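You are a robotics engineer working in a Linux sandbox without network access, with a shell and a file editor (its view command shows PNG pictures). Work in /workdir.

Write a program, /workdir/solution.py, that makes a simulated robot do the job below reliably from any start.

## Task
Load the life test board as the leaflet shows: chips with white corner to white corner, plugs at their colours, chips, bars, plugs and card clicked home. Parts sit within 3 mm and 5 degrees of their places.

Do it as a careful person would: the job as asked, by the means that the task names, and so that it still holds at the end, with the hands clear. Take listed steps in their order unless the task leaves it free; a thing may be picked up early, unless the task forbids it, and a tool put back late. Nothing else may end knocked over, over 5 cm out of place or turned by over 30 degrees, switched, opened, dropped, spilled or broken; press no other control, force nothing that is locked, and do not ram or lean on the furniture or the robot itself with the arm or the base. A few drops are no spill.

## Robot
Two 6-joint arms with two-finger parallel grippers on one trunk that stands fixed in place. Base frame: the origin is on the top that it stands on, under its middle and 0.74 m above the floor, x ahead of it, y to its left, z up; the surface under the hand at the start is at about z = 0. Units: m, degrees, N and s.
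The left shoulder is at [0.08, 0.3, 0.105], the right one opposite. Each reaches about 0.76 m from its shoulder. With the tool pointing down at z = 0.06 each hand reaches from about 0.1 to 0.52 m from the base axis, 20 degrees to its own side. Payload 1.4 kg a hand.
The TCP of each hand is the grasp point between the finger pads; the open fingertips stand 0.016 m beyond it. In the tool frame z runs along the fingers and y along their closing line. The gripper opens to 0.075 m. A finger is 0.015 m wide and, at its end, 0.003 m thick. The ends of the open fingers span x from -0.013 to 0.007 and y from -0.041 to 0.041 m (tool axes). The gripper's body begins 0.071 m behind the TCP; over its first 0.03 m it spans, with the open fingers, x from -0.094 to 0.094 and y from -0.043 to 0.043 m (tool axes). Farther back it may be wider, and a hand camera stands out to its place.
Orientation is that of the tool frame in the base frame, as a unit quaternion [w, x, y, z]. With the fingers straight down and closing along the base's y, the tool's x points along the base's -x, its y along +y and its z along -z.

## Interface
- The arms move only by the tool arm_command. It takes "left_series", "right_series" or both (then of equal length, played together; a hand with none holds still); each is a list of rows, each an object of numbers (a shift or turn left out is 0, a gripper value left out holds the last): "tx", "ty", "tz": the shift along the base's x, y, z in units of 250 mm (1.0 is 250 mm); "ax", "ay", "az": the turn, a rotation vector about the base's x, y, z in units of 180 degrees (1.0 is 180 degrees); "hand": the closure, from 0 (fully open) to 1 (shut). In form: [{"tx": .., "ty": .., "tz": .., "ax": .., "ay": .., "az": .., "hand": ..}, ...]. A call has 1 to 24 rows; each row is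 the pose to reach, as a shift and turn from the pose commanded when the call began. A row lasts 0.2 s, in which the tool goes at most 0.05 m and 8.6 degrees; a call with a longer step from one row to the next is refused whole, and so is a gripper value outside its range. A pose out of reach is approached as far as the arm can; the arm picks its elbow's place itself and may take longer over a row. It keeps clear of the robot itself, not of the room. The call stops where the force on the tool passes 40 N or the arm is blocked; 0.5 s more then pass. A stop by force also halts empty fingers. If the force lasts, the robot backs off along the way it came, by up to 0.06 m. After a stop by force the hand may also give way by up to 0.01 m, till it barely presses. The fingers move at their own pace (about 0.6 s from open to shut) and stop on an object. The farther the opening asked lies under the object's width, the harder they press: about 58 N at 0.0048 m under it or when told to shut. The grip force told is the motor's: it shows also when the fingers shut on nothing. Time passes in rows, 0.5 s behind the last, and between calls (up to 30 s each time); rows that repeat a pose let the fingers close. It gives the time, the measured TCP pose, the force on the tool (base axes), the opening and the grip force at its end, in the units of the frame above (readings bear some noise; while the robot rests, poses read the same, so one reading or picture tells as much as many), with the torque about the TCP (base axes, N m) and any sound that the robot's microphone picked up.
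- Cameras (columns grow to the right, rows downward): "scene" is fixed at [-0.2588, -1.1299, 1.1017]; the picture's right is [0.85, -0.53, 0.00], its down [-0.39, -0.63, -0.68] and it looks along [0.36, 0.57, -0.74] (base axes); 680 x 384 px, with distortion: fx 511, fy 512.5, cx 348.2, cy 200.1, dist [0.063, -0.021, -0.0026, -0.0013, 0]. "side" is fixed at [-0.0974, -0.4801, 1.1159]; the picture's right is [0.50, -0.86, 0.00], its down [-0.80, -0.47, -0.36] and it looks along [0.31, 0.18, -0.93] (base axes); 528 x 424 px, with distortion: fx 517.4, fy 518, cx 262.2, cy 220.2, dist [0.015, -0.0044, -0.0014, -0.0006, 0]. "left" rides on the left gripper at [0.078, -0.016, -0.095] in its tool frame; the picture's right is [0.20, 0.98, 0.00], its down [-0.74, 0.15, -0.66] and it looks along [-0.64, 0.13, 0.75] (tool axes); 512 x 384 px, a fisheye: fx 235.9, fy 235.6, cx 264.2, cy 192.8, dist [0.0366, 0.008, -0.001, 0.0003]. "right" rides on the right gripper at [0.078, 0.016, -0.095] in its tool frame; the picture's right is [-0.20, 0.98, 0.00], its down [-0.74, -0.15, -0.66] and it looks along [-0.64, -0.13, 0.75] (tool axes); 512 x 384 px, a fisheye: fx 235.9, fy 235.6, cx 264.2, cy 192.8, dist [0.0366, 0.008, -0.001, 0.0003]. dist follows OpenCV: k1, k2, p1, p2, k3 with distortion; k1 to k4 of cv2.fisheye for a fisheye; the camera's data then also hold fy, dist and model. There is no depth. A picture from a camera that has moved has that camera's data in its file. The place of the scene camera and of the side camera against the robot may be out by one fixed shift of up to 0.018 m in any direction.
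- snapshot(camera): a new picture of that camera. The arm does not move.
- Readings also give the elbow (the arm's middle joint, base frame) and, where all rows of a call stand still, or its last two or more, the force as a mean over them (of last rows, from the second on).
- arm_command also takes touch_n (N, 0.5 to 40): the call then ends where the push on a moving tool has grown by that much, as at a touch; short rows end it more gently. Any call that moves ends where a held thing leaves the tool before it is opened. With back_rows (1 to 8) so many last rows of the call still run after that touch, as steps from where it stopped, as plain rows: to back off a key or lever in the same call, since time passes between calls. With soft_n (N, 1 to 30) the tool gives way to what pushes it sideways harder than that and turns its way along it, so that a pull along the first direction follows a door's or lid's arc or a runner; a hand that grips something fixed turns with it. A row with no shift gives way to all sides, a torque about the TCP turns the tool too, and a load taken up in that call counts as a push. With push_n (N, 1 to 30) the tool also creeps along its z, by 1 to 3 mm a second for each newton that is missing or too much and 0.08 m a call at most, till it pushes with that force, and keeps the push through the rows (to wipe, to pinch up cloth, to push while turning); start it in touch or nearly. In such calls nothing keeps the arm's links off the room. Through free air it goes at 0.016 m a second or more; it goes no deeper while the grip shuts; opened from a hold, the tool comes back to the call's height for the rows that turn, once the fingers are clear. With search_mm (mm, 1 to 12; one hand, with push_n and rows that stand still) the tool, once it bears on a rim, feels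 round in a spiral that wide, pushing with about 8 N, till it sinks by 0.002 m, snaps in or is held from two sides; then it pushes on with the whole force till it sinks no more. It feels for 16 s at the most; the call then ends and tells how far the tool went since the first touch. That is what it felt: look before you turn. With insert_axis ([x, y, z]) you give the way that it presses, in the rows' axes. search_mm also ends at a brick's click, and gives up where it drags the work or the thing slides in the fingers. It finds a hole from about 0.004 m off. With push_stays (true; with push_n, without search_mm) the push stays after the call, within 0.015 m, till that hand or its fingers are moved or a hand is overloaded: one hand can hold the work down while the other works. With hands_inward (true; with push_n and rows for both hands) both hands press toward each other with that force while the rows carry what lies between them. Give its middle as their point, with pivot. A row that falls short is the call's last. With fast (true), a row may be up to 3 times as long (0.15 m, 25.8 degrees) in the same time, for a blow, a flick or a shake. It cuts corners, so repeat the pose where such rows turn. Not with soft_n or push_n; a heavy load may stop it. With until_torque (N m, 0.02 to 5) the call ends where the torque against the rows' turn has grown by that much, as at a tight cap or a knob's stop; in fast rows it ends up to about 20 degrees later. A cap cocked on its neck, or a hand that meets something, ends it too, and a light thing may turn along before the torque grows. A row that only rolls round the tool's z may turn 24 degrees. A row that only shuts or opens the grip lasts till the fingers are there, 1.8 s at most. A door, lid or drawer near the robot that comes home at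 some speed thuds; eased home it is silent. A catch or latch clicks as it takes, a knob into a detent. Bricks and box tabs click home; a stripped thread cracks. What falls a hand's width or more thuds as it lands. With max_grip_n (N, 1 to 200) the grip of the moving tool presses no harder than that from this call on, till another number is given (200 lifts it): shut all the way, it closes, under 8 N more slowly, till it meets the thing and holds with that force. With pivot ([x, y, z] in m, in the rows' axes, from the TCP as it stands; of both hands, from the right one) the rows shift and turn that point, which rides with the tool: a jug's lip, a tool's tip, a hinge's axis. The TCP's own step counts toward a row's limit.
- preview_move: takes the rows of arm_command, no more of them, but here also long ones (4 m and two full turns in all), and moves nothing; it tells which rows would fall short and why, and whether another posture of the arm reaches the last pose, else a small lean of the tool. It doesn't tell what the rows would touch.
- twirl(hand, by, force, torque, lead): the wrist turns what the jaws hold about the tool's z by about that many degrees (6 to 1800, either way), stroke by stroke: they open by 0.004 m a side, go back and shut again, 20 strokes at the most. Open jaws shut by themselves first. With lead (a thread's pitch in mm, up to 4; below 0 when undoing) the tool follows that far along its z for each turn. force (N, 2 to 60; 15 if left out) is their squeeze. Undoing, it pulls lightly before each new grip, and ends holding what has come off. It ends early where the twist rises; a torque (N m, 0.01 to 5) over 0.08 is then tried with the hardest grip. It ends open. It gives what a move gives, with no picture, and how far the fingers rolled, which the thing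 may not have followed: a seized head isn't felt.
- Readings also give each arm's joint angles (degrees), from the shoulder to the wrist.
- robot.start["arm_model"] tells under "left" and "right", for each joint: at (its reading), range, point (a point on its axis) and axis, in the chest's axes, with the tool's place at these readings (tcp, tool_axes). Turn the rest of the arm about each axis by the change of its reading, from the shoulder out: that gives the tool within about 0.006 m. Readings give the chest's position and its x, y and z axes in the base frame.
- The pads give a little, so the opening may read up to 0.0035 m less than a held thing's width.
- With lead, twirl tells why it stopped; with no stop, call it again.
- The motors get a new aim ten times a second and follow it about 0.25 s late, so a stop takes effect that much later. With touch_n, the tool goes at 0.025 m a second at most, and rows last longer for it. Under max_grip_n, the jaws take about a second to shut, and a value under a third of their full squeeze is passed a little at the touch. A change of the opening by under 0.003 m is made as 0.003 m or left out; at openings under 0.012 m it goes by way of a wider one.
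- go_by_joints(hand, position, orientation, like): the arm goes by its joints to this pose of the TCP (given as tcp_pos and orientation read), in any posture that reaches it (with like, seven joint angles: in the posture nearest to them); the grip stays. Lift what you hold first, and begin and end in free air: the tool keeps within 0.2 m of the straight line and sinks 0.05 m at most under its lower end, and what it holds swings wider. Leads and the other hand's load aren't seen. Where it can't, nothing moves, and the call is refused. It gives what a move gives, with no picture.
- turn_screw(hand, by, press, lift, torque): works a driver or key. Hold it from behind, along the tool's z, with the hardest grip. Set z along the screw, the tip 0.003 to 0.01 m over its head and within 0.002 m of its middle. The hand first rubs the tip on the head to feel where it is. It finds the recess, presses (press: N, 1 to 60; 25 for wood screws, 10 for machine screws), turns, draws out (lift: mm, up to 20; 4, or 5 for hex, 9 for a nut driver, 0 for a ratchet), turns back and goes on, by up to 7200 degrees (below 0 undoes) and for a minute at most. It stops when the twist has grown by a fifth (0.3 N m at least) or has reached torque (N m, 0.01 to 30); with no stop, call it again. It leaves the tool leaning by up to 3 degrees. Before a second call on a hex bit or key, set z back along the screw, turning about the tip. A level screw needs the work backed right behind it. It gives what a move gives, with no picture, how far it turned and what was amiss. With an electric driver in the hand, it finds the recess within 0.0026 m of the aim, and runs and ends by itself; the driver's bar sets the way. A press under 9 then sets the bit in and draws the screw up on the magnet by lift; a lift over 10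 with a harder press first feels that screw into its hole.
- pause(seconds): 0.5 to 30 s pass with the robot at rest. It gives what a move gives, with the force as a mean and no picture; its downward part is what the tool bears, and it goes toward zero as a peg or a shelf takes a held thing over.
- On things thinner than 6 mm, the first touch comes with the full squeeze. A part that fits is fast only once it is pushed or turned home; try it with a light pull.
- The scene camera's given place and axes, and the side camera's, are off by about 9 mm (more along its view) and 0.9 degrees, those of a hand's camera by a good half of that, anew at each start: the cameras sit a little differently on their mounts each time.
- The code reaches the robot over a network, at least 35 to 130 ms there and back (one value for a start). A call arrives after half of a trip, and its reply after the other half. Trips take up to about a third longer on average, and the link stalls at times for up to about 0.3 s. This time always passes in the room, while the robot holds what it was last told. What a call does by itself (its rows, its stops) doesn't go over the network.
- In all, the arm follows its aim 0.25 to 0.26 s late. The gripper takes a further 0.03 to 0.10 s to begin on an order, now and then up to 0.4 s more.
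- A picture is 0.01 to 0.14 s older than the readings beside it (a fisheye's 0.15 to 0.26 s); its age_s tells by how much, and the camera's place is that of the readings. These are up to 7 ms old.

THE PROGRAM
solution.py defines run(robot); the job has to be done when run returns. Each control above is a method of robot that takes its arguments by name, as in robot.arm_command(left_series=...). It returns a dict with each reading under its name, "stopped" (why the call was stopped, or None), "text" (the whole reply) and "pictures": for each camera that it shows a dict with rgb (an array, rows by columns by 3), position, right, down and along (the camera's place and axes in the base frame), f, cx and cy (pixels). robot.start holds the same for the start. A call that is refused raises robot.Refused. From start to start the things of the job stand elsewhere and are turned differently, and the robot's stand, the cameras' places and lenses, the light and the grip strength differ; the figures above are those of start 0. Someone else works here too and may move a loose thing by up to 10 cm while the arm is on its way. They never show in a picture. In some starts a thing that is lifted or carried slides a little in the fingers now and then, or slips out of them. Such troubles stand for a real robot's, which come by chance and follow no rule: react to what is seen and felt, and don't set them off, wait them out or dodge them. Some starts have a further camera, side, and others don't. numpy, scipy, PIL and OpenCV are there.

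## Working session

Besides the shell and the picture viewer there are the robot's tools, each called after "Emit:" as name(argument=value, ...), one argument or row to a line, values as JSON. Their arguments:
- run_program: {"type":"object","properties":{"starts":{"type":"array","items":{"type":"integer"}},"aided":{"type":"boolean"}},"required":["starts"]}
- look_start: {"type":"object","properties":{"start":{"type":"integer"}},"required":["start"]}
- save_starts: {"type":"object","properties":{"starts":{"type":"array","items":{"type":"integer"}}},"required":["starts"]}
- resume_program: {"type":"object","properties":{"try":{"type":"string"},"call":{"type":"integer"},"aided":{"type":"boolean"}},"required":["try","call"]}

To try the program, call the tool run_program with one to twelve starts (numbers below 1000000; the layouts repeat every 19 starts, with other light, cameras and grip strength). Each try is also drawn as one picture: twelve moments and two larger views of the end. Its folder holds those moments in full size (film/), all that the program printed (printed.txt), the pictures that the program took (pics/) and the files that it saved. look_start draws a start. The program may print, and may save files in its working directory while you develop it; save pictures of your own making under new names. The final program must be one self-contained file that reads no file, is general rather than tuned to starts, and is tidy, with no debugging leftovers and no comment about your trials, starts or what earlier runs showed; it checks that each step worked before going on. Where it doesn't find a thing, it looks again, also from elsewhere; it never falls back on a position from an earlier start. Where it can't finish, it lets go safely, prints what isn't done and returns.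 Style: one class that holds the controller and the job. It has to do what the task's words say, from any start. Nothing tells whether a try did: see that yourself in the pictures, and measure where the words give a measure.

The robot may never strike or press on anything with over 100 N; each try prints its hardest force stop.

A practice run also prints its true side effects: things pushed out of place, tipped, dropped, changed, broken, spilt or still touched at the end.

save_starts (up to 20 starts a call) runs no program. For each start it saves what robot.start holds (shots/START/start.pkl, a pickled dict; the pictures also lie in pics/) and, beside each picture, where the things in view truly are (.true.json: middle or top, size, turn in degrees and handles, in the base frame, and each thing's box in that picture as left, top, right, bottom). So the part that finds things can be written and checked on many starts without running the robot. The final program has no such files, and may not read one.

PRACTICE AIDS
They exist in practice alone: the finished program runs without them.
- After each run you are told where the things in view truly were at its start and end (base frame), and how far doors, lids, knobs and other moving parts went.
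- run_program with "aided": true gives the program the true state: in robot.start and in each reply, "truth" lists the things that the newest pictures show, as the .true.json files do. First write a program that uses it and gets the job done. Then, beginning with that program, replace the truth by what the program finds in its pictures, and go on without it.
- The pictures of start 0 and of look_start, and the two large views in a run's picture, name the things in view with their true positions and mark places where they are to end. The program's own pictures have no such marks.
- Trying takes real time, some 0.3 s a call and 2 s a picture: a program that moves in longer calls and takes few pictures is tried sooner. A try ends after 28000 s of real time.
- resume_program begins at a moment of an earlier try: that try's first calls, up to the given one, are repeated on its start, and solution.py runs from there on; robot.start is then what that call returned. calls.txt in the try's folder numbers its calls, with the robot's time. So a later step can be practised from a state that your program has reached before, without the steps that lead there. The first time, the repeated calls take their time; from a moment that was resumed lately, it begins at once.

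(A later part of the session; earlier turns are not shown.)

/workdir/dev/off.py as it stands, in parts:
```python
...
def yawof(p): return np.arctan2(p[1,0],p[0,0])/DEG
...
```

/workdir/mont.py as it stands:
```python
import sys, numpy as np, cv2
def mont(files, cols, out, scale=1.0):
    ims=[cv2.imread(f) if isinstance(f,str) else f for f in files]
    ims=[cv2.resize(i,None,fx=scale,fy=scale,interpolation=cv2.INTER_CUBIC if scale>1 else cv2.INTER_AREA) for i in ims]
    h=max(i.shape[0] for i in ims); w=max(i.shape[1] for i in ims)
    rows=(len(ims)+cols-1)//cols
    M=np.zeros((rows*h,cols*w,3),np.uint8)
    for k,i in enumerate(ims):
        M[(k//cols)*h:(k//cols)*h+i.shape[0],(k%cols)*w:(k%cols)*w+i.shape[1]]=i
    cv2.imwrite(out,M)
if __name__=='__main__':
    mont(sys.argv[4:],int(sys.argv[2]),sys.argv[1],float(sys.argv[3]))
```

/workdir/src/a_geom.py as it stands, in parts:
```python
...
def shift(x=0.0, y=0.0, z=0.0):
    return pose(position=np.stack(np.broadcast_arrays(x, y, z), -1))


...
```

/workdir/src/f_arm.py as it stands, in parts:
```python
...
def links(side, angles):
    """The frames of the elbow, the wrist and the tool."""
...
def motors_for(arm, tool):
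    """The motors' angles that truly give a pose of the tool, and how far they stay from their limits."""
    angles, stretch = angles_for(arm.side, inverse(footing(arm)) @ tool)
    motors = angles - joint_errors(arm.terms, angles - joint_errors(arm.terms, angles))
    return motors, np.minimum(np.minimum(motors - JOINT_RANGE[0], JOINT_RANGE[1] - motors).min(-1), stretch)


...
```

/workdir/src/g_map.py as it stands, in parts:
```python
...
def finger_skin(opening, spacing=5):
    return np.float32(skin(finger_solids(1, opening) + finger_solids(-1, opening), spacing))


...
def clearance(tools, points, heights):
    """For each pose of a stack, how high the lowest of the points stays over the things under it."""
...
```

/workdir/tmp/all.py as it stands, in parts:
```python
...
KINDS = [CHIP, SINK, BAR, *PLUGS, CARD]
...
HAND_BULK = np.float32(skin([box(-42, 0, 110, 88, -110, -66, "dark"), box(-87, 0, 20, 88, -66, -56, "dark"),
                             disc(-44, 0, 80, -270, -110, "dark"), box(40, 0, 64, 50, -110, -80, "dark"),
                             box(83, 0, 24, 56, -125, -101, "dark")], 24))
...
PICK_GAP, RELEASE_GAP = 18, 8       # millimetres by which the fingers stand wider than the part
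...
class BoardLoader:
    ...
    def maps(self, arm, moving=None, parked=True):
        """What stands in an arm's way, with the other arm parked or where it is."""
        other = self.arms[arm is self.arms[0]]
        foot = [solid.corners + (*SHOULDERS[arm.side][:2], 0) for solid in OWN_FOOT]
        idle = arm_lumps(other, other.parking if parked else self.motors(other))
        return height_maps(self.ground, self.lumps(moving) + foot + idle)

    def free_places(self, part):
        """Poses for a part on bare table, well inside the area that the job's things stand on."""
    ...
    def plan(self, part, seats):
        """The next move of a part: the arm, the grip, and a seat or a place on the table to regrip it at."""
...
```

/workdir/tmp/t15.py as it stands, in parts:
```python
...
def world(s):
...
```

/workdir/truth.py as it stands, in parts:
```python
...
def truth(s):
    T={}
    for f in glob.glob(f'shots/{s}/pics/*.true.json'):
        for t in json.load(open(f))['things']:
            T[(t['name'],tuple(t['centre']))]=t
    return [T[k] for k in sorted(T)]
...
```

```bash
cd /workdir && cat src/f_arm.py src/g_map.py
```

```text
# ---------------------------------------------------------------- the arms

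SHOULDERS = {"left": np.array([0.06, 0.3, 0.105]), "right": np.array([0.06, -0.3, 0.105])}
JOINT_RANGE = np.array([[-146, -88, 2, -88, 2, -118], [146, 118, 175, 88, 178, 118]])
JOINT_FRICTION = np.array([0.2, 0.45, 0.38, 0.4, 0.38, 0.32])   # how far a moving joint trails its aim
# How an arm differs from its readings: six joint offsets, four sags, the foot's shift (mm) and the foot's tilt.
USUAL_TERMS = np.array([0, 0, 0, 0, 0, 0, 0.5, 0, 0.5, 0, 0, 0, -2, 0, -0.8])
TERM_SPREADS = np.array([1, 0.6, 0.6, 2.5, 1.5, 3.5, 0.4, 0.2, 0.4, 0.4, 15, 15, 5, 0.4, 0.4])
UPPER_ARM, FOREARM, FOREARM_RISE, WRIST_DROP = 0.264, 0.245, 0.06, 0.074
JOINT_STIFFNESS = np.array([80, 80, 80, 10, 10, 10]) * DEG      # N m for a degree
TRAVEL_HEIGHT = 0.15
DOWN = turn("y", 180)
FLANGE = DOWN @ shift(0.044, 0, 0.1663)


def links(side, angles):
    """The frames of the elbow, the wrist and the tool."""
    q = np.moveaxis(np.asarray(angles), -1, 0)
    shoulder = shift(*SHOULDERS[side]) @ turn("z", q[0]) @ shift(0.02) @ turn("y", q[1])
    elbow = shoulder @ shift(0, 0, UPPER_ARM) @ turn("y", q[2] - 90)
    wrist = elbow @ shift(FOREARM, 0, FOREARM_RISE) @ turn("y", q[3] - 90)
    return elbow, wrist, wrist @ shift(0, 0, -WRIST_DROP) @ turn("x", 90 - q[4]) @ turn("z", -q[5]) @ FLANGE


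def tool_at(side, angles):
    return links(side, angles)[2]


def angles_for(side, tool):
    """The joint angles that give a pose of the tool, and how far the elbow stays from being stretched."""
    flange = shift(*-SHOULDERS[side]) @ tool @ inverse(FLANGE)
    swing = np.arctan2(flange[..., 1, 3], flange[..., 0, 3]) / DEG
    m = turn("z", -swing) @ flange
    pitch = np.arctan2(m[..., 0, 2], m[..., 2, 2])
    out, up = m[..., 0, 3] + WRIST_DROP * np.sin(pitch) - 0.02, m[..., 2, 3] + WRIST_DROP * np.cos(pitch)
    lower = np.hypot(FOREARM, FOREARM_RISE)
    bend = np.arccos(np.clip((out ** 2 + up ** 2 - UPPER_ARM ** 2 - lower ** 2) / (2 * UPPER_ARM * lower), -1, 1))
    lift = (np.arctan2(out, up) - np.arctan2(lower * np.sin(bend), UPPER_ARM + lower * np.cos(bend))) / DEG
    elbow = (bend + np.arctan2(FOREARM_RISE, FOREARM)) / DEG
    angles = np.stack([swing, lift, elbow, pitch / DEG + 180 - lift - elbow,
                       90 + np.arcsin(np.clip(m[..., 1, 2], -1, 1)) / DEG,
                       -np.arctan2(m[..., 1, 0], m[..., 1, 1]) / DEG], -1)
    return angles, (bend / DEG - 14) / 2


def jacobian(side, angles, point=np.eye(4)):
    """Shift and turn in the base's axes of a point that rides with the tool, for a degree of each joint."""
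    here = tool_at(side, angles) @ point
    moved = tool_at(side, angles + 0.01 * np.eye(6)) @ point
    turns = Rotation.from_matrix(moved[:, :3, :3] @ here[:3, :3].T).as_rotvec()
    return np.c_[moved[:, :3, 3] - here[:3, 3], turns].T / 0.01


def joint_errors(terms, angles):
    """True minus read joint angles: an offset for each joint, and the sag of four joints under the arm's weight."""
    q = np.moveaxis(angles, -1, 0) * DEG
    pitch, forearm = q[1] + q[2] + q[3] - np.pi, np.sin(q[1] + q[2])
    loads = np.stack([np.sin(q[1]) + 0.6 * forearm - 1, forearm - 1, -np.sin(pitch), -np.cos(q[4])], -1)
    errors = np.zeros(np.shape(angles)) + terms[:6]
    errors[..., 1:5] += terms[6:10] * loads
    return errors


def footing(arm):
    """How an arm's foot is shifted and tilted against the readings' frame."""
    shoulder, terms = SHOULDERS[arm.side], arm.terms
    return shift(*shoulder + terms[10:13] * MM) @ turn("x", terms[13]) @ turn("y", terms[14]) @ shift(*-shoulder)


def true_tool(arm, motors):
    return footing(arm) @ tool_at(arm.side, motors + joint_errors(arm.terms, motors))


def motors_for(arm, tool):
    """The motors' angles that truly give a pose of the tool, and how far they stay from their limits."""
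    angles, stretch = angles_for(arm.side, inverse(footing(arm)) @ tool)
    motors = angles - joint_errors(arm.terms, angles - joint_errors(arm.terms, angles))
    return motors, np.minimum(np.minimum(motors - JOINT_RANGE[0], JOINT_RANGE[1] - motors).min(-1), stretch)


def hand_pose(position, yaw, pitch=0.0):
    """A tool pose: fingers down and camera behind them at no yaw; with pitch the fingers point ahead."""
    return pose(position=position) @ turn("z", yaw) @ turn("y", -np.asarray(pitch)) @ DOWN


def ring_point(side, swing, radius, height):
    """A point at a bearing and a distance from an arm's foot."""
    return (shift(*SHOULDERS[side][:2], height) @ turn("z", swing) @ shift(radius))[..., :3, 3]


# ---------------------------------------------------------------- what stands in the way

CELL, MAP_CORNER, MAP_SIZE = 2 * MM, np.array([-0.4, -1.0]), (620, 1000)
FREE, UNSEEN, TAKEN = 1, 0, -1      # what is known of a cell of the table
HOLDER_TOP = 12 * MM                # the height of whatever else takes a cell
MAST = [disc(0, 0, 96, 0, 45, "dark", 16), disc(0, 0, 60, 0, 110, "dark"), box(-110, 0, 250, 40, 0, 900, "dark")]
OWN_FOOT = [disc(0, 0, 110, 0, 160, "dark", 16)]
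LEAFLET_STEPS = [box(0, 10 * step, 436, 208 - 20 * step, 0, 28 * (step + 1), "paper") for step in range(10)]
HAND_BULK = np.float32(skin([box(-42, 0, 110, 88, -110, -66, "dark"), box(-87, 0, 20, 88, -66, -56, "dark"),
                             disc(-44, 0, 80, -270, -110, "dark"), box(40, 0, 64, 50, -110, -80, "dark"),
                             box(83, 0, 24, 56, -125, -101, "dark")], 24))


@lru_cache(maxsize=None)
def finger_skin(opening, spacing=5):
    return np.float32(skin(finger_solids(1, opening) + finger_solids(-1, opening), spacing))


def cells(points):
    index = ((points[..., :2] - np.float32(MAP_CORNER)) / CELL).astype(np.int32)
    return np.clip(index[..., 0], 0, MAP_SIZE[0] - 1), np.clip(index[..., 1], 0, MAP_SIZE[1] - 1)


def cell_points(height=0.0):
    x, y = np.meshgrid(*(MAP_CORNER[k] + CELL * (np.arange(MAP_SIZE[k]) + 0.5) for k in (0, 1)), indexing="ij")
    return np.float32(np.stack([x, y, np.full(MAP_SIZE, height)], -1))


def paint_cells(grid, points, value):
    """Fills the cells under the hull of points."""
    cv2.fillConvexPoly(grid, cv2.convexHull(np.c_[cells(points)[::-1]]), float(value))
    return grid


def height_maps(ground, lumps):
    """The height of things over each cell, widened by 2, 14 and 30 mm. Each lump is the corners of a solid."""
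    heights = np.float32(ground == TAKEN) * np.float32(HOLDER_TOP)
    for corners in sorted(lumps, key=lambda corners: corners[:, 2].max()):
        paint_cells(heights, corners, corners[:, 2].max())
    widened = []
    for step in range(15):
        heights = cv2.dilate(heights, cv2.getStructuringElement(cv2.MORPH_CROSS if step % 2 else cv2.MORPH_RECT, (3, 3)))
        widened.append(heights)
    return Record(tight=widened[0], wide=widened[6], far=widened[14])


def clearance(tools, points, heights):
    """For each pose of a stack, how high the lowest of the points stays over the things under it."""
    least = np.zeros(len(tools))
    for first in range(0, len(tools), 2000):
        moved = apply(np.float32(tools[first:first + 2000]), points)
        least[first:first + 2000] = (moved[..., 2] - heights[cells(moved)]).min(-1)
    return least


def arm_lumps(arm, motors):
    """An idle arm as columns."""
    elbow, wrist, tool = links(arm.side, motors)
    post = disc(0, 0, 130, 0, 900, "dark").corners
    joints = [SHOULDERS[arm.side], elbow[:3, 3], wrist[:3, 3]]
    return [np.r_[post + a, post + b] for a, b in zip(joints, joints[1:])] + [
        apply(tool, np.r_[HAND_BULK, finger_skin(75)]) + (0, 0, 0.5)]


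def work_costs(arm, tools, openings, maps, lift=0.035):
    """What it costs to come down to poses of the tool and work there; infinite where the arm can't."""
    openings, costs = np.broadcast_to(openings, tools.shape[:-2]), np.full(tools.shape[:-2], np.inf)
    able = (tools[..., 2, 2] < -0.5) & (np.linalg.norm(tools[..., :3, 3] - SHOULDERS[arm.side], axis=-1) < 0.72)
    motors, spare = motors_for(arm, tools[able])
    spare = np.minimum(spare, motors_for(arm, shift(z=lift) @ tools[able])[1] + 1)
    able[able] = spare > 2
    tools, openings, motors, spare = tools[able], openings[able], motors[spare > 2], spare[spare > 2]
    room, tips = clearance(tools, HAND_BULK, maps.wide), np.zeros(len(tools))
    wrists = links(arm.side, motors)[1]
    room = np.minimum(room, clearance(wrists, np.float32([[0, 0, -0.03], [-0.06, 0, -0.03]]), maps.far))
    for opening in np.unique(openings):
        chosen = (openings == opening) & (room > 3 * MM)
        tips[chosen] = clearance(tools[chosen], finger_skin(round(opening), 5 if len(tools) < 3000 else 40), maps.tight)
    tilt = np.arccos(-tools[:, 2, 2].clip(-1, 1)) / DEG
    price = (tilt / 30) ** 2 + 4 / spare + 6 * MM / np.maximum(room, MM) + (motors[:, 5] / 150) ** 2
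    price[tips > MM] += 0.5 * (clearance(tools[tips > MM], HAND_BULK, maps.far) < 0)
    costs[able] = np.where(tips > MM, price, np.inf)
    return costs


def way_cost(arm, start, end, reach, maps):
    """The price of passing near things on a straight move of the joints. `reach` are the fingers' and load's points."""
    tools = true_tool(arm, np.linspace(start, end, int(np.abs(end - start).max() / 1.5) + 2))
    if min(clearance(tools, reach, maps.tight).min(), clearance(tools, HAND_BULK, maps.tight).min()) < -MM:
        return np.inf
    points = np.r_[reach, HAND_BULK]
    return (np.clip(20 - clearance(tools, points, maps.wide) / MM, 0, 40) * 0.5
            + np.clip(15 - clearance(tools, points, maps.far) / MM, 0, 40) * 0.05).sum()


def route(arm, start, goal, reach, maps):
    """The postures to pass on the cheapest way to a goal, or None."""
    swing, radius, roll = combinations(np.arange(-140, 141, 20), (0.2, 0.3), (start[5], goal[5], 0))
    tools = [hand_pose(ring_point(arm.side, swing, radius, TRAVEL_HEIGHT), swing - roll)]
    for end in true_tool(arm, np.array([start, goal])):
        level = hand_pose(end[:3, 3], np.arctan2(-end[0, 1], end[1, 1]) / DEG)
        tools += [shift(z=np.array([0.02, 0.04, 0.07, 0.1])) @ tool for tool in (end, between(end, level, 0.5), level)]
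    tools = np.concatenate(tools)
    motors, spare = motors_for(arm, tools)
    nodes = np.r_[[start, goal], motors[(spare > 1) & (clearance(tools, np.r_[reach, HAND_BULK], maps.wide) > 0)]]
    costs = np.linalg.norm((nodes[:, None] - nodes) * (1, 1, 1, 0.6, 0.5, 0.4), axis=-1) + 5
    checked = np.zeros(costs.shape, bool)
    while True:
        before, path = dijkstra(costs, indices=1, return_predecessors=True)[1], [0]
        while path[-1] > 1 or len(path) == 1:
            path.append(before[path[-1]])
        if path[-1] < 0:
            return None
        unchecked = [(i, j) for i, j in zip(path, path[1:]) if not checked[i, j]]
        if not unchecked:
            return nodes[path[1:]]
        for i, j in unchecked:
            costs[i, j] = costs[j, i] = costs[i, j] + way_cost(arm, nodes[i], nodes[j], reach, maps)
            checked[i, j] = checked[j, i] = True
```

```bash
cd /workdir && cat src/m_control.py src/n_see.py src/o_plan.py; cat pre.py dev/off.py tmp/t15.py dev/e8.py
```

```text
# ---------------------------------------------------------------- the controller and the job

PICK_GAP, RELEASE_GAP = 18, 8       # millimetres by which the fingers stand wider than the part
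REGRIP_PRICE = 4


class Trouble(Exception):
    """A step did not work as it should."""


class BoardLoader:
    def __init__(self, robot):
        self.robot, self.reading = robot, robot.start
        self.arms = [Record(side=side, terms=USUAL_TERMS.copy(), mount=None, aim=None, bias=np.zeros(6), held=None)
                     for side in SHOULDERS]
        for arm in self.arms:
            arm.first = self.motors(arm)
        self.board = self.leaflet = None
        self.sightings, self.parts = [], []
        self.ground = np.zeros(MAP_SIZE, np.int8)

    # ------------------------------------------------------------ readings and commands

    def read_tool(self, arm):
        w, x, y, z = self.reading[arm.side + "_orientation"]
        return pose(Rotation.from_quat([x, y, z, w]).as_matrix(), self.reading[arm.side + "_tcp_pos"])

    def motors(self, arm):
        """The joint readings, sharpened by the finer reading of the tool's position."""
        tool = self.read_tool(arm)
        angles = np.delete(self.reading[arm.side + "_joint angles"], 2)
        if arm.side == "left":
            angles = angles * (-1, 1, 1, 1, -1, -1) + (0, 0, 0, 0, 180, 0)
        angles = (2 * angles + angles_for(arm.side, tool)[0]) / 3
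        slope = jacobian(arm.side, angles)[:3]
        gap = tool[:3, 3] - tool_at(arm.side, angles)[:3, 3]
        return angles + slope.T @ np.linalg.solve(slope @ slope.T + np.eye(3) * (3 * MM) ** 2, gap)

    def tool(self, arm):
        return true_tool(arm, self.motors(arm))

    def opening(self, arm):
        return self.reading[arm.side + "_width"] / MM

    def send(self, arm, aims, opening=None, stride=0.035, **options):
        """Runs the motors' aim through the given joint angles, at most `stride` in a row."""
        steps = []
        for before, after in zip([arm.aim, *aims], aims):
            fine = tool_at(arm.side, np.linspace(before, after, 9))
            lengths, turns = apart(fine[:-1], fine[1:])
            count = int(8 * max(lengths.max() / stride, turns.max() / 7.5)) + 1
            steps += list(np.linspace(before, after, count + 1)[1:])
        grip = {} if opening is None else {"hand": float(np.clip(1 - opening / 75, 0, 1))}
        for first in range(0, len(steps), 24):
            batch, start = np.array(steps[first:first + 24]), tool_at(arm.side, arm.aim)
            tools = tool_at(arm.side, batch)
            moves = np.c_[(tools[:, :3, 3] - start[:3, 3]) / 0.25,
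                          Rotation.from_matrix(tools[:, :3, :3] @ start[:3, :3].T).as_rotvec() / np.pi]
            rows = [dict(zip(("tx", "ty", "tz", "ax", "ay", "az"), move), **grip) for move in moves.tolist()]
            self.reading = self.robot.arm_command(**{arm.side + "_series": rows}, **options)
            arm.aim = batch[-1]
            if self.reading["stopped"]:
                arm.aim = self.motors(arm)
                return False
        return True

    def reset_aim(self, arm):
        """Makes the commanded pose known again, in free air."""
        arm.aim = self.motors(arm)
        tool = tool_at(arm.side, arm.aim)
        x, y, z, w = Rotation.from_matrix(tool[:3, :3]).as_quat().tolist()
        self.reading = self.robot.go_by_joints(hand=arm.side, position=tool[:3, 3].tolist(), orientation=[w, x, y, z])

    # ------------------------------------------------------------ seeing

    def find_mount(self, arm, picture):
        """Finds where a hand's camera sits from the fingers in its picture."""
        given = inverse(self.read_tool(arm)) @ camera_place(picture)
        fingers = fit(make_view(picture, camera_place(picture)), hand_shape(round(self.opening(arm))), inverse(given),
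                      spread(5, 0.5), reaches=(20, 15, 10, 8, 6, 4, 3, 3, 2, 2, 1.5))
        arm.mount = inverse(fingers.place) if fingers.matched > 0.5 else given

    def view_of(self, picture, arm=None):
        """A picture made ready, with the fingers masked."""
        view = make_view(picture, self.tool(arm) @ arm.mount if arm else camera_place(picture))
        view.arm, view.motors = arm, arm and self.motors(arm)
        view.blockers = [(hand_shape(round(self.opening(arm))), inverse(arm.mount))] if arm else []
        view.open = view.usable * ~outline_mask(view, view.blockers, 2)
        return view

    def look(self, arm):
        self.reading = self.robot.pause(seconds=0.5)
        return self.view_of(self.robot.snapshot(camera=arm.side)["pictures"][arm.side], arm)

    def loaded(self, board):
        """The parts that sit on the board, as a scene."""
        return [(part.kind.shape, board @ part.seat) for part in self.parts if part.seat is not None]

    def sight_board(self, view, rough=False):
        """Fits the board in a hand's picture and keeps that for the calibration. Gives its pose as seen, or None."""
        place = find_large([view], "board", places_round(self.board, 0.04, 8))[0] if rough else self.board
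        place, reaches = inverse(view.place) @ place, (10, 8, 6, 4, 3, 2, 2, 1.5)
        found = fit(view, BOARD, place, spread(10, 2), self.loaded(place), reaches)
        if found.count < 80 or found.matched < 0.55:
            return None
        doubt = 4 * np.linalg.inv(found.information + np.diag(spread(100, 30) ** -2)) + np.diag(spread(0.8, 0.2) ** 2)
        self.sightings.append(Record(arm=view.arm, motors=view.motors, place=view.arm.mount @ found.place,
                                     weight=np.linalg.cholesky(np.linalg.inv(doubt)).T))
        return view.place @ found.place

    def calibrate(self, views=()):
        """Fits the board's place and the arms' errors to the sightings of the board, and corrects views by them."""
        start, groups = self.board, []
        for arm in self.arms:
            own = [s for s in self.sightings if s.arm is arm]
            own = own[:10] + own[10:][-30:]
            groups.append([np.array([getattr(s, key) for s in own]) for key in ("motors", "place", "weight")])

        def misfits(values):
            self.board, errors = start @ shift(*values[:2] * MM) @ turn("z", values[2]), [values[:3] / 30]
            for arm, terms, (motors, places, weights) in zip(self.arms, values[3:].reshape(2, -1), groups):
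                arm.terms = terms
                at_first = (true_tool(arm, arm.first) - tool_at(arm.side, arm.first))[:3, 3]
                errors += [(terms - USUAL_TERMS) / TERM_SPREADS, at_first / (3 * MM)]
                if len(motors):
                    gaps = to_twist(inverse(true_tool(arm, motors) @ places) @ self.board)
                    errors.append((weights @ gaps[..., None]).ravel())
            return np.concatenate(errors)

        guess = np.concatenate([np.zeros(3)] + [arm.terms for arm in self.arms])
        misfits(least_squares(misfits, guess, loss="soft_l1", f_scale=2, max_nfev=25).x)
        for view in views:
            if view.arm:
                view.place = true_tool(view.arm, view.motors) @ view.arm.mount

    # ------------------------------------------------------------ planning

    def lumps(self, moving=None):
        """The solids of everything on the table but the arms and the part that is being moved."""
        groups = [(MAST, np.eye(4)), (BOARD.solids, self.board), (LEAFLET_STEPS, self.leaflet)]
        groups += [(part.kind.shape.solids, part.place) for part in self.parts if part is not moving]
        return [apply(place, solid.corners) for solids, place in groups if place is not None for solid in solids]

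    def maps(self, arm, moving=None, parked=True):
        """What stands in an arm's way, with the other arm parked or where it is."""
        other = self.arms[arm is self.arms[0]]
        foot = [solid.corners + (*SHOULDERS[arm.side][:2], 0) for solid in OWN_FOOT]
        idle = arm_lumps(other, other.parking if parked else self.motors(other))
        return height_maps(self.ground, self.lumps(moving) + foot + idle)

    def free_places(self, part):
        """Poses for a part on bare table, well inside the area that the job's things stand on."""
        heights = height_maps(self.ground, self.lumps(part)).tight
        bare = paint_cells(np.zeros(MAP_SIZE, np.uint8), self.work_area, 1) & (self.ground == FREE) & (heights == 0)
        room = cv2.distanceTransform(bare, cv2.DIST_L2, 5) * CELL
        x, y = combinations(np.arange(0.05, 0.55, 0.035), np.arange(-0.7, 0.7, 0.035))
        spots = np.c_[x, y][room[cells(np.c_[x, y])] > np.abs(part.kind.skin[:, :2]).max() + 0.022]
        rests = np.array([rest for rest in part.kind.rests if apply(rest, part.kind.skin)[:, 2].min() < MM])
        spots = spots[np.argsort(np.linalg.norm(spots - self.board[:2, 3], axis=1))[:70]]
        yaws = turn("z", np.arange(0, 360, 30))
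        return (shift(*spots.T)[:, None, None] @ yaws[:, None] @ rests).reshape(-1, 4, 4)

    def plan(self, part, seats):
        """The next move of a part: the arm, the grip, and a seat or a place on the table to regrip it at."""
        kind, maps = part.kind, [self.maps(arm, part) for arm in self.arms]

        def costs(places, gap):
            tools = places[..., None, :, :] @ kind.grips
            return np.array([work_costs(arm, tools, kind.widths + gap, its) for arm, its in zip(self.arms, maps)])

        places = (np.array(seats)[:, None] @ kind.twins).reshape(-1, 4, 4)
        picks = costs(part.place, PICK_GAP)[:, None] + kind.prices
        onward = seated = 2 * costs(self.board @ shift(z=kind.entry) @ places, RELEASE_GAP)
        spots = self.free_places(part) if (picks + onward).min() > REGRIP_PRICE else []
        if len(spots):
            holds = costs(spots, PICK_GAP)
            detours = 2 * np.linalg.norm(spots[:, :3, 3] - (part.place + self.board)[:3, 3] / 2, axis=1)
            for _ in range(2):
                rest_of_way = (holds + kind.prices + onward.min(1, keepdims=True)).min((0, 2)) + detours + REGRIP_PRICE
                onward = np.concatenate([seated, holds + rest_of_way[:, None]], 1)
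        total = picks + onward
        side, place, grip = np.unravel_index(total.argmin(), total.shape)
        seat = places[place] if place < len(places) else None
        return Record(price=total.min(), arm=self.arms[side], grip=kind.grips[grip], width=kind.widths[grip], seat=seat,
                      place=spots[place - len(places)] if seat is None else self.board @ seat)

import sys,glob,pickle,time,json; sys.path.insert(0,'/workdir')
_src=''.join(open(_f).read() for _f in sorted(glob.glob('/workdir/src/[a-z]_*.py')))
open('/workdir/tmp/all.py','w').write(_src)
exec(compile(_src,'/workdir/tmp/all.py','exec'))
from mont import mont
np.set_printoptions(precision=3,suppress=True,linewidth=170,legacy='1.25')
camT=camera_place
PCOL=dict(table=(150,130,90),green=(0,160,0),metal=(160,190,190),brown=(130,60,20),blue=(0,60,255),dark=(0,0,0),white=(255,255,255),red=(255,0,0),yellow=(255,255,0),orange=(255,130,0),purple=(200,0,200),paper=(200,200,160))
def paintimg(v):
    C=np.array([PCOL[n] for n in PAINTS],float)
    return (np.einsum('khw,kc->hwc',v.shares,C)+(1-v.shares.sum(0))[...,None]*np.array([0,255,255])).astype(np.uint8)[:,:,::-1]
def draw(v,items,sc=2,im=None,others=()):
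    if im is None: im=cv2.resize((255*(v.rgb[:,:,::-1]/255)**.8).astype(np.uint8),None,fx=sc,fy=sc,interpolation=cv2.INTER_CUBIC)
    for k,(b,pl) in enumerate(items):
        e=visible_edges(v,b,pl,[x for j,x in enumerate(items) if j!=k]+list(others))
        for u,l in zip(project(v,apply(pl,b.points[e.index])),e.lone):
            cv2.circle(im,tuple(int(t) for t in np.round(((u+.5)*sc-.5)*16)),14,(255,0,255) if l else (255,255,0),-1,cv2.LINE_AA,4)
    return im
exec(open("/workdir/pre.py").read())
from truth import truth
class Fake:
    def __init__(s,start): s.start=start
def yawof(p): return np.arctan2(p[1,0],p[0,0])/DEG
def startviews(J,S):
    J.reading=S
    for a in J.arms: J.find_mount(a,S['pictures'][a.side])
    return [J.view_of(S['pictures'][a.side],a) for a in J.arms]+[J.view_of(S['pictures'][c]) for c in('scene','side') if c in S['pictures']]
def prep(n,run='009'):
    L,S=pickle.load(open(f'runs/{run}_start{n}/log.pkl','rb'))
    J=BoardLoader(Fake(S)); V0=startviews(J,S); V=[]
    for e in L:
        if e['cam'] in('left','right'):
            J.reading=e['r'];V.append(J.view_of(e['pic'],J.arms[e['cam']=='right']))
    V+=V0
    J.board=find_large(V0,'board',table_places())[0]
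    for rough in(1,0):
        J.sightings=[]
        for v in V:
            if v.arm: v.board=J.sight_board(v,rough)
        J.calibrate(V)
    return J,S,V
NAME={'heat sink':'heat sink','ceramic chip':'chip','clamp bar':'clamp bar','pattern card':'pattern card','red load plug':'red plug','yellow load plug':'yellow plug','white load plug':'white plug'}
def quick(n):
    L,S=pickle.load(open(f'runs/009_start{n}/log.pkl','rb'))
    J=BoardLoader(Fake(S));T,J.board=pickle.load(open(f'tmp/cal{n}.pkl','rb'))
    for a,t in zip(J.arms,T): a.terms=t
    V0=startviews(J,S); V=[]
    for e in L[:14]:
        J.reading=e['r'];V.append(J.view_of(e['pic'],J.arms[e['cam']=='right']))
    return J,S,V+V0
def match(n,f):
    c=apply(f.place,f.kind.shape.middle)
    T=[t for t in truth(n%19) if NAME.get(t['name'])==f.kind.name]
    if not T: return None,9
    d=[np.hypot(*(c[:2]-t['centre'][:2])) for t in T]
    return T[int(np.argmin(d))],min(d)
exec(open("dev/off.py").read())
K={k.name:k for k in KINDS}
BO={5:(.36,.276,45),6:(.24,-.05,-90),12:(.24,-.05,-90),10:(.24,-.2,-90),13:(.24,-.2,-90),11:(.2,.2,-90),14:(.2,.2,-90),15:(.2,.2,-90)}
LF={5:(.218,.593,24),12:(.523,.053,-89),13:(.538,-.077,-92)}
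def world(s):
    S=pickle.load(open(f'shots/{s}/start.pkl','rb'));J=BoardLoader(Fake(S))
    x,y,a=BO.get(s,(.24,-.35,-90));J.board=shift(x,y)@turn('z',a)
    J.ground[:]=FREE;pts=[]
    if s in LF: J.leaflet=shift(*LF[s][:2])@turn('z',LF[s][2])
    for t in truth(s):
        P=shift(*t['centre'][:2])@turn('z',t['yaw'])
        if 'leaf' in t['name']: J.leaflet=P;continue
        pts.append(t['centre'])
        if t['name'] in NAME:
            k=K[NAME[t['name']]];rest=k.rests[0] if 'plug' not in k.name else k.rests[0]@shift(z=.004) if t['tilt'] else k.rests[2]
            J.parts.append(Record(kind=k,place=P@rest,seat=None))
        else:
            g=paint_cells(np.zeros(MAP_SIZE,np.uint8),apply(P,box(0,0,*np.array(t['size'][:2])*1000,0,1,'dark').corners),1);J.ground[g>0]=TAKEN
    J.work_area=np.r_[pts,apply(J.board,BOARD.corners),list(SHOULDERS.values())]
    for a in J.arms:
        sw=(90 if a.side=='left' else -90) if not(s==5 and a.side=='left') else 10
        a.parking=motors_for(a,hand_pose(ring_point(a.side,sw,.19,.155),sw))[0]
    return J
def tilt(T): return round(np.arccos(np.clip(-T[2,2],-1,1))/DEG)
if __name__=='__main__':
  for s in map(int,sys.argv[1:]):
    J=world(s);t0=time.time();out=[]
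    for k in KINDS:
        seats=list(k.seats) if 'plug' not in k.name else [k.seats[['red','yellow','white'].index(k.paint)]]
        for p in [p for p in J.parts if p.kind is k]:
            txt=k.name[:2]+':'
            for step in range(5):
                m=J.plan(p,seats)
                if not np.isfinite(m.price): txt+='FAIL';break
                txt+=f"{m.arm.side[0].upper()}{tilt(p.place@m.grip)}>{tilt(m.place@m.grip)}"+(f"({m.price:.0f})" if step==0 else '')
                p.place=m.place
                if m.seat is not None:
                    p.seat=m.seat;seats=[x for x in seats if np.abs(x-m.seat)[:3,3].max()>.01];break
            out.append(txt)
    print(s,' '.join(out),f'[{time.time()-t0:.0f}s]',flush=True)
import pickle
def run(robot):
    J=BoardLoader(robot);log=[]
    def snap(a):
        J.reading=robot.pause(seconds=.5)
        r=robot.snapshot(camera=a.side)
        log.append(dict(cam=a.side,pic=r['pictures'][a.side],r={k:v for k,v in J.reading.items() if k not in('pictures','text','truth')}))
    def post(a,sw,r=.19,z=.16,pitch=0,roll=0):
        return angles_for(a.side,hand_pose(np.r_[SHOULDERS[a.side][:2]+r*np.array([np.cos(sw*DEG),np.sin(sw*DEG)]),z],sw+roll,pitch))[0]
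    for a in J.arms:
        s=1 if a.side=='left' else -1
        J.reset_aim(a)
        J.send(a,[post(a,a.aim[0]),post(a,s*50)])
    for a in J.arms:
        s=1 if a.side=='left' else -1
        for sw,r,z,p,ro in [(-10,.19,.16,0,-30),(-30,.19,.16,0,0),(-60,.2,.16,0,0),(-60,.2,.2,30,0),(-55,.3,.15,0,0),(-55,.3,.15,0,70),(-55,.3,.15,0,-70),(-55,.32,.16,25,60),(-55,.32,.16,25,-60),
                            (-58,.4,.15,0,0),(-58,.42,.14,-20,0),(-58,.42,.15,0,80),(-58,.42,.15,0,-80),(-60,.36,.2,35,0),(-45,.3,.16,10,-45),(-30,.28,.15,0,-60),(0,.25,.15,20,-80)]:
            J.send(a,[post(a,s*sw,r,z,p,s*ro)]);snap(a)
        J.send(a,[post(a,0),post(a,s*50)])
    pickle.dump((log,{k:v for k,v in robot.start.items()}),open('log.pkl','wb'))
```

```bash
cd /workdir && git add -A src pre.py dev 2>/dev/null; git commit -qm "wip" ; cat truth.py; python - <<'E'
exec(open("dev/off.py").read())
for s in (3,5):
    print(s)
    for t in truth(s): print('  ',t['name'],np.round(t['centre'],3),np.round(t['size'],3),t['yaw'],t['tilt'])
E
ls shots/3/pics runs/009_start22
```

```text
import json,glob,sys
def truth(s):
    T={}
    for f in glob.glob(f'shots/{s}/pics/*.true.json'):
        for t in json.load(open(f))['things']:
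            T[(t['name'],tuple(t['centre']))]=t
    return [T[k] for k in sorted(T)]
if __name__=='__main__':
  for s in range(19):
    print('---',s)
    T=truth(s)
    last=None;line=''
    for t in T:
        n=t['name'].replace(' load plug','').replace('ceramic ','').replace('board ','')
        if n!=last: line+=' | '+n+':'
        last=n
        c=t['centre']
        line+=f" ({c[0]*1000:.0f},{c[1]*1000:.0f},y{t['yaw']:.0f}"+(f",t{t['tilt']}" if t['tilt'] else '')+")"
    print(line)
  names={}
  for s in range(19):
    for t in truth(s): names.setdefault(t['name'],set()).add((tuple(t['size']),tuple(t['foot_top_z']),tuple(k for k in t if k not in('name','centre','size','yaw','tilt','foot_top_z','box'))))
  for n in names: print(n,names[n])
3
   board leaflet [ 0.566 -0.328  0.133] [0.42  0.193 0.265] -78.0 0
   card block [ 0.257 -0.567  0.007] [0.03  0.08  0.014] -82.0 0
   ceramic chip [ 0.235 -0.01   0.017] [0.04  0.04  0.009] -90.0 0
   ceramic chip [0.235 0.065 0.017] [0.04  0.04  0.009] -90.0 0
   ceramic chip [ 0.236 -0.085  0.017] [0.04  0.04  0.009] -90.0 0
   chip stand [ 0.235 -0.01   0.006] [0.21  0.044 0.012] -90.0 0
   clamp bar [ 0.243 -0.772  0.006] [0.016 0.086 0.011] 104.0 0
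   clamp bar [ 0.27  -0.631  0.006] [0.016 0.086 0.011] -103.0 0
   clamp bar [ 0.382 -0.688  0.006] [0.016 0.086 0.011] 123.0 0
   heat sink [0.125 0.062 0.013] [0.044 0.086 0.026] -80.0 0
   heat sink [0.332 0.045 0.013] [0.044 0.086 0.026] 11.0 0
   heat sink [ 0.337 -0.102  0.013] [0.044 0.086 0.026] -110.0 0
   pattern card [ 0.257 -0.568  0.032] [0.012 0.06  0.056] -82.0 3
   red load plug [ 0.305 -0.693  0.007] [0.026 0.014 0.028] 58.0 90
   white load plug [ 0.177 -0.607  0.018] [0.026 0.014 0.028] -84.0 0
   yellow load plug [ 0.1   -0.5    0.007] [0.026 0.014 0.028] -3.0 90
5
   card block [0.493 0.443 0.007] [0.03  0.08  0.014] 67.0 0
   ceramic chip [ 0.185 -0.082  0.017] [0.04  0.04  0.009] 33.0 0
   ceramic chip [ 0.248 -0.041  0.017] [0.04  0.04  0.009] 33.0 0
   ceramic chip [0.311 0.    0.017] [0.04  0.04  0.009] 33.0 0
   chip stand [ 0.248 -0.041  0.006] [0.21  0.044 0.012] 33.0 0
   clamp bar [0.54  0.508 0.006] [0.016 0.086 0.011] 32.0 0
   clamp bar [0.549 0.584 0.006] [0.016 0.086 0.011] 38.0 0
   clamp bar [0.633 0.58  0.006] [0.016 0.086 0.011] 56.0 0
   heat sink [0.049 0.087 0.013] [0.044 0.086 0.026] -150.0 0
   heat sink [ 0.077 -0.143  0.013] [0.044 0.086 0.026] -113.0 0
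   heat sink [0.453 0.211 0.013] [0.044 0.086 0.026] 146.0 0
   pattern card [0.494 0.444 0.032] [0.012 0.06  0.056] 67.0 3
   plug carrier [0.605 0.435 0.005] [0.156 0.032 0.01 ] 45.0 0
   red load plug [0.67  0.279 0.007] [0.026 0.014 0.028] -143.0 90
   white load plug [0.664 0.356 0.007] [0.026 0.014 0.028] -149.0 90
   yellow load plug [0.581 0.323 0.007] [0.026 0.014 0.028] 118.0 90
runs/009_start22:
calls.txt
film
film.png
log.pkl
pics
printed.txt
solution.py

shots/3/pics:
000_left.json
000_left.png
000_left.true.json
000_right.json
000_right.png
000_right.true.json
000_scene.json
000_scene.png
000_scene.true.json
000_side.json
000_side.png
000_side.true.jsonbash: git: command not found
```

View /workdir/start0/pics/000_side.png

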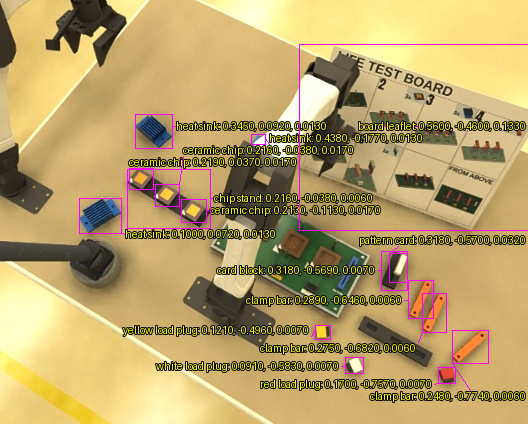

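```bash
cd /workdir && cat > tmp/t16.py <<'E'
exec(open("tmp/t15.py").read().split("if __name__")[0])
def why(arm,tools,openings,maps):
    able=(tools[...,2,2]<-0.5)
    motors,spare=motors_for(arm,tools);sp2=np.minimum(spare,motors_for(arm,shift(z=.035)@tools)[1]+1)
    reach=able&(sp2>2)
    room=clearance(tools,HAND_BULK,maps.wide);wr=clearance(links(arm.side,motors)[1],np.float32([[0,0,-.03],[-.06,0,-.03]]),maps.far)
    tips=np.array([clearance(t[None],finger_skin(round(o),5),maps.tight)[0] for t,o in zip(tools,openings)])
    a=reach;b=a&(room>.003);c=b&(wr>.003);d=c&(tips>.001)
    return f"n={len(tools)} down={able.sum()} reach={a.sum()} room={b.sum()} wrist={c.sum()} tips={d.sum()} | bestspare={sp2[able].max():.1f} bestroom={room[a].max()*1000 if a.any() else 0:.0f} besttips={tips[c].max()*1000 if c.any() else 0:.1f}"
for s in map(int,sys.argv[1:]):
    J=world(s)
    for k in KINDS:
        seats=list(k.seats) if 'plug' not in k.name else [k.seats[['red','yellow','white'].index(k.paint)]]
        for p in [p for p in J.parts if p.kind is k]:
            for step in range(5):
                m=J.plan(p,seats)
                if not np.isfinite(m.price):
                    print(s,k.name,'step',step,p.place[:3,3],round(yawof(p.place)),'free',len(J.free_places(p)))
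                    for a in J.arms:
                        mp=J.maps(a,p)
                        print('   pick',a.side,why(a,p.place@k.grips,k.widths+PICK_GAP,mp))
                        pl=(np.array(seats)[:,None]@k.twins).reshape(-1,4,4)
                        T=((J.board@shift(z=k.entry)@pl)[:,None]@k.grips).reshape(-1,4,4)
                        print('   seat',a.side,why(a,T,np.tile(k.widths,len(pl))+RELEASE_GAP,mp))
                    p.place=J.board@seats[0];p.seat=seats[0];seats=seats[1:]
                    break
                p.place=m.place
                if m.seat is not None:
                    p.seat=m.seat;seats=[x for x in seats if np.abs(x-m.seat)[:3,3].max()>.01];break
E
(python tmp/t16.py 2 3 5 6 8 10 > tmp/o1.txt 2>&1 &  python tmp/t16.py 11 12 13 14 15 18 > tmp/o2.txt 2>&1; wait); cat tmp/o1.txt tmp/o2.txt | grep -v "reach=0 .*bestspare=-[1-9][0-9]"
```

```text
2 yellow plug step 0 [ 0.143 -0.478  0.007] -9 free 1680
   pick left n=396 down=72 reach=0 room=0 wrist=0 tips=0 | bestspare=-7.0 bestroom=0 besttips=0.0
   seat left n=792 down=408 reach=6 room=0 wrist=0 tips=0 | bestspare=13.5 bestroom=3 besttips=0.0
   pick right n=396 down=72 reach=27 room=27 wrist=27 tips=0 | bestspare=37.5 bestroom=65 besttips=-10.8
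   seat right n=792 down=408 reach=262 room=100 wrist=100 tips=52 | bestspare=26.6 bestroom=46 besttips=10.3
3 clamp bar step 0 [ 0.243 -0.772  0.   ] 104 free 0
   pick left n=156 down=156 reach=0 room=0 wrist=0 tips=0 | bestspare=-7.0 bestroom=0 besttips=0.0
   seat left n=936 down=936 reach=0 room=0 wrist=0 tips=0 | bestspare=-7.0 bestroom=0 besttips=0.0
   pick right n=156 down=156 reach=2 room=2 wrist=2 tips=0 | bestspare=2.1 bestroom=22 besttips=0.6
   seat right n=936 down=936 reach=342 room=246 wrist=246 tips=222 | bestspare=38.0 bestroom=80 besttips=5.5
3 clamp bar step 0 [ 0.382 -0.688  0.   ] 123 free 0
   pick left n=156 down=156 reach=0 room=0 wrist=0 tips=0 | bestspare=-7.0 bestroom=0 besttips=0.0
   seat left n=312 down=312 reach=0 room=0 wrist=0 tips=0 | bestspare=-7.0 bestroom=0 besttips=0.0
   pick right n=156 down=156 reach=2 room=1 wrist=1 tips=0 | bestspare=2.2 bestroom=15 besttips=0.6
   seat right n=312 down=312 reach=122 room=122 wrist=122 tips=98 | bestspare=38.0 bestroom=80 besttips=5.5
5 heat sink step 0 [0.453 0.211 0.   ] 146 free 216
   pick left n=26 down=26 reach=20 room=18 wrist=18 tips=0 | bestspare=34.2 bestroom=68 besttips=-7.8
   seat left n=52 down=52 reach=28 room=28 wrist=28 tips=28 | bestspare=44.0 bestroom=57 besttips=12.5
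   pick right n=26 down=26 reach=0 room=0 wrist=0 tips=0 | bestspare=-6.0 bestroom=0 besttips=0.0
   seat right n=52 down=52 reach=0 room=0 wrist=0 tips=0 | bestspare=-7.0 bestroom=0 besttips=0.0
5 clamp bar step 0 [0.54  0.508 0.   ] 32 free 216
   pick left n=156 down=156 reach=0 room=0 wrist=0 tips=0 | bestspare=-6.0 bestroom=0 besttips=0.0
   seat left n=936 down=936 reach=388 room=388 wrist=388 tips=306 | bestspare=43.7 bestroom=81 besttips=5.5
   pick right n=156 down=156 reach=0 room=0 wrist=0 tips=0 | bestspare=-7.0 bestroom=0 besttips=0.0
   seat right n=936 down=936 reach=0 room=0 wrist=0 tips=0 | bestspare=-7.0 bestroom=0 besttips=0.0
5 clamp bar step 0 [0.549 0.584 0.   ] 38 free 216
   pick left n=156 down=156 reach=0 room=0 wrist=0 tips=0 | bestspare=-7.0 bestroom=0 besttips=0.0
   seat left n=624 down=624 reach=280 room=280 wrist=280 tips=216 | bestspare=43.7 bestroom=81 besttips=5.5
   pick right n=156 down=156 reach=0 room=0 wrist=0 tips=0 | bestspare=-7.0 bestroom=0 besttips=0.0
   seat right n=624 down=624 reach=0 room=0 wrist=0 tips=0 | bestspare=-7.0 bestroom=0 besttips=0.0
5 clamp bar step 0 [0.633 0.58  0.   ] 56 free 216
   pick left n=156 down=156 reach=0 room=0 wrist=0 tips=0 | bestspare=-7.0 bestroom=0 besttips=0.0
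   seat left n=312 down=312 reach=152 room=152 wrist=152 tips=116 | bestspare=41.7 bestroom=81 besttips=5.5
   pick right n=156 down=156 reach=0 room=0 wrist=0 tips=0 | bestspare=-7.0 bestroom=0 besttips=0.0
   seat right n=312 down=312 reach=0 room=0 wrist=0 tips=0 | bestspare=-7.0 bestroom=0 besttips=0.0
5 white plug step 0 [0.671 0.344 0.007] -149 free 1464
   pick left n=396 down=72 reach=0 room=0 wrist=0 tips=0 | bestspare=-7.0 bestroom=0 besttips=0.0
   seat left n=792 down=408 reach=116 room=76 wrist=76 tips=44 | bestspare=44.8 bestroom=66 besttips=12.5
   pick right n=396 down=72 reach=0 room=0 wrist=0 tips=0 | bestspare=-7.0 bestroom=0 besttips=0.0
   seat right n=792 down=408 reach=0 room=0 wrist=0 tips=0 | bestspare=-7.0 bestroom=0 besttips=0.0
5 red plug step 0 [0.678 0.268 0.007] -143 free 1464
   pick left n=396 down=72 reach=3 room=0 wrist=0 tips=0 | bestspare=10.1 bestroom=-16 besttips=0.0
   seat left n=792 down=408 reach=214 room=174 wrist=174 tips=106 | bestspare=46.9 bestroom=71 besttips=14.4
   pick right n=396 down=72 reach=0 room=0 wrist=0 tips=0 | bestspare=-7.0 bestroom=0 besttips=0.0
   seat right n=792 down=408 reach=24 room=24 wrist=24 tips=24 | bestspare=34.5 bestroom=63 besttips=14.4
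6 white plug step 0 [ 0.078 -0.159  0.007] 29 free 1176
   pick left n=396 down=72 reach=8 room=0 wrist=0 tips=0 | bestspare=21.4 bestroom=-1195 besttips=0.0
   seat left n=792 down=408 reach=160 room=136 wrist=136 tips=126 | bestspare=47.9 bestroom=72 besttips=20.5
   pick right n=396 down=72 reach=57 room=0 wrist=0 tips=0 | bestspare=25.9 bestroom=-18 besttips=0.0
   seat right n=792 down=408 reach=240 room=200 wrist=200 tips=168 | bestspare=34.9 bestroom=72 besttips=19.8
8 heat sink step 0 [ 0.346 -0.187  0.   ] -141 free 132
   pick left n=26 down=26 reach=3 room=3 wrist=3 tips=0 | bestspare=24.0 bestroom=60 besttips=-9.7
   seat left n=52 down=52 reach=0 room=0 wrist=0 tips=0 | bestspare=-7.0 bestroom=0 besttips=0.0
   pick right n=26 down=26 reach=23 room=19 wrist=19 tips=0 | bestspare=34.8 bestroom=72 besttips=-7.9
   seat right n=52 down=52 reach=22 room=22 wrist=22 tips=22 | bestspare=37.5 bestroom=57 besttips=12.5
8 clamp bar step 0 [ 0.477 -0.601  0.   ] -33 free 132
   pick left n=156 down=156 reach=0 room=0 wrist=0 tips=0 | bestspare=-7.0 bestroom=0 besttips=0.0
   seat left n=312 down=312 reach=0 room=0 wrist=0 tips=0 | bestspare=-7.0 bestroom=0 besttips=0.0
   pick right n=156 down=156 reach=0 room=0 wrist=0 tips=0 | bestspare=-7.9 bestroom=0 besttips=0.0
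   seat right n=312 down=312 reach=122 room=122 wrist=122 tips=98 | bestspare=38.0 bestroom=80 besttips=5.5
10 yellow plug step 0 [ 0.147 -0.347  0.007] -36 free 1488
   pick left n=396 down=72 reach=0 room=0 wrist=0 tips=0 | bestspare=-7.0 bestroom=0 besttips=0.0
   seat left n=792 down=408 reach=60 room=24 wrist=24 tips=20 | bestspare=40.7 bestroom=35 besttips=9.1
   pick right n=396 down=72 reach=57 room=0 wrist=0 tips=0 | bestspare=18.5 bestroom=-5 besttips=0.0
   seat right n=792 down=408 reach=268 room=130 wrist=130 tips=90 | bestspare=28.7 bestroom=72 besttips=19.8
11 red plug step 0 [ 0.027 -0.157  0.007] -78 free 1200
   pick left n=396 down=72 reach=29 room=29 wrist=29 tips=19 | bestspare=22.1 bestroom=87 besttips=6.5
   seat left n=792 down=408 reach=210 room=0 wrist=0 tips=0 | bestspare=17.5 bestroom=-7 besttips=0.0
   pick right n=396 down=72 reach=42 room=42 wrist=42 tips=28 | bestspare=25.2 bestroom=87 besttips=6.5
   seat right n=792 down=408 reach=24 room=0 wrist=0 tips=0 | bestspare=30.7 bestroom=-1166 besttips=0.0
12 white plug step 0 [ 0.129 -0.244  0.007] 147 free 1512
   pick left n=396 down=72 reach=15 room=0 wrist=0 tips=0 | bestspare=33.1 bestroom=-56 besttips=0.0
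   seat left n=792 down=408 reach=160 room=136 wrist=136 tips=126 | bestspare=47.9 bestroom=72 besttips=20.5
   pick right n=396 down=72 reach=35 room=0 wrist=0 tips=0 | bestspare=24.6 bestroom=-30 besttips=0.0
   seat right n=792 down=408 reach=240 room=200 wrist=200 tips=168 | bestspare=34.9 bestroom=72 besttips=19.8
13 heat sink step 0 [ 0.355 -0.115  0.   ] -163 free 72
   pick left n=26 down=26 reach=4 room=4 wrist=4 tips=0 | bestspare=33.0 bestroom=45 besttips=-6.4
   seat left n=52 down=52 reach=4 room=0 wrist=0 tips=0 | bestspare=8.3 bestroom=-1228 besttips=0.0
   pick right n=26 down=26 reach=24 room=20 wrist=20 tips=0 | bestspare=32.3 bestroom=69 besttips=-5.1
   seat right n=52 down=52 reach=20 room=20 wrist=20 tips=20 | bestspare=35.6 bestroom=57 besttips=12.5
13 yellow plug step 0 [ 0.189 -0.387  0.007] 100 free 1104
   pick left n=396 down=72 reach=0 room=0 wrist=0 tips=0 | bestspare=-7.0 bestroom=0 besttips=0.0
   seat left n=792 down=408 reach=60 room=24 wrist=24 tips=20 | bestspare=40.7 bestroom=35 besttips=9.1
   pick right n=396 down=72 reach=37 room=14 wrist=14 tips=0 | bestspare=32.2 bestroom=45 besttips=-9.5
   seat right n=792 down=408 reach=268 room=130 wrist=130 tips=90 | bestspare=28.7 bestroom=72 besttips=19.8
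14 red plug step 0 [-0.065 -0.069  0.007] 26 free 1680
   pick left n=396 down=72 reach=15 room=0 wrist=0 tips=0 | bestspare=33.1 bestroom=-789 besttips=0.0
   seat left n=792 down=408 reach=210 room=0 wrist=0 tips=0 | bestspare=17.5 bestroom=-7 besttips=0.0
   pick right n=396 down=72 reach=33 room=6 wrist=2 tips=1 | bestspare=27.9 bestroom=31 besttips=2.6
   seat right n=792 down=408 reach=24 room=0 wrist=0 tips=0 | bestspare=30.7 bestroom=-1166 besttips=0.0
15 white plug step 0 [0.162 0.024 0.007] 95 free 1680
   pick left n=396 down=72 reach=51 room=31 wrist=31 tips=0 | bestspare=35.0 bestroom=61 besttips=-11.1
   seat left n=792 down=408 reach=244 room=168 wrist=168 tips=136 | bestspare=34.6 bestroom=72 besttips=20.5
   pick right n=396 down=72 reach=39 room=25 wrist=25 tips=0 | bestspare=35.9 bestroom=61 besttips=-11.1
   seat right n=792 down=408 reach=178 room=172 wrist=172 tips=162 | bestspare=47.5 bestroom=72 besttips=20.5
15 red plug step 0 [-0.02  -0.132  0.007] 155 free 1680
   pick left n=396 down=72 reach=27 room=0 wrist=0 tips=0 | bestspare=46.8 bestroom=-777 besttips=0.0
   seat left n=792 down=408 reach=210 room=0 wrist=0 tips=0 | bestspare=17.5 bestroom=-7 besttips=0.0
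   pick right n=396 down=72 reach=36 room=6 wrist=6 tips=4 | bestspare=35.0 bestroom=40 besttips=5.1
   seat right n=792 down=408 reach=24 room=0 wrist=0 tips=0 | bestspare=30.7 bestroom=-1166 besttips=0.0
18 heat sink step 0 [ 0.352 -0.317  0.   ] 13 free 204
   pick left n=26 down=26 reach=0 room=0 wrist=0 tips=0 | bestspare=-7.0 bestroom=0 besttips=0.0
   seat left n=156 down=156 reach=0 room=0 wrist=0 tips=0 | bestspare=-7.0 bestroom=0 besttips=0.0
   pick right n=26 down=26 reach=23 room=17 wrist=17 tips=0 | bestspare=33.7 bestroom=70 besttips=-8.8
   seat right n=156 down=156 reach=62 room=46 wrist=46 tips=46 | bestspare=37.5 bestroom=57 besttips=12.5
```

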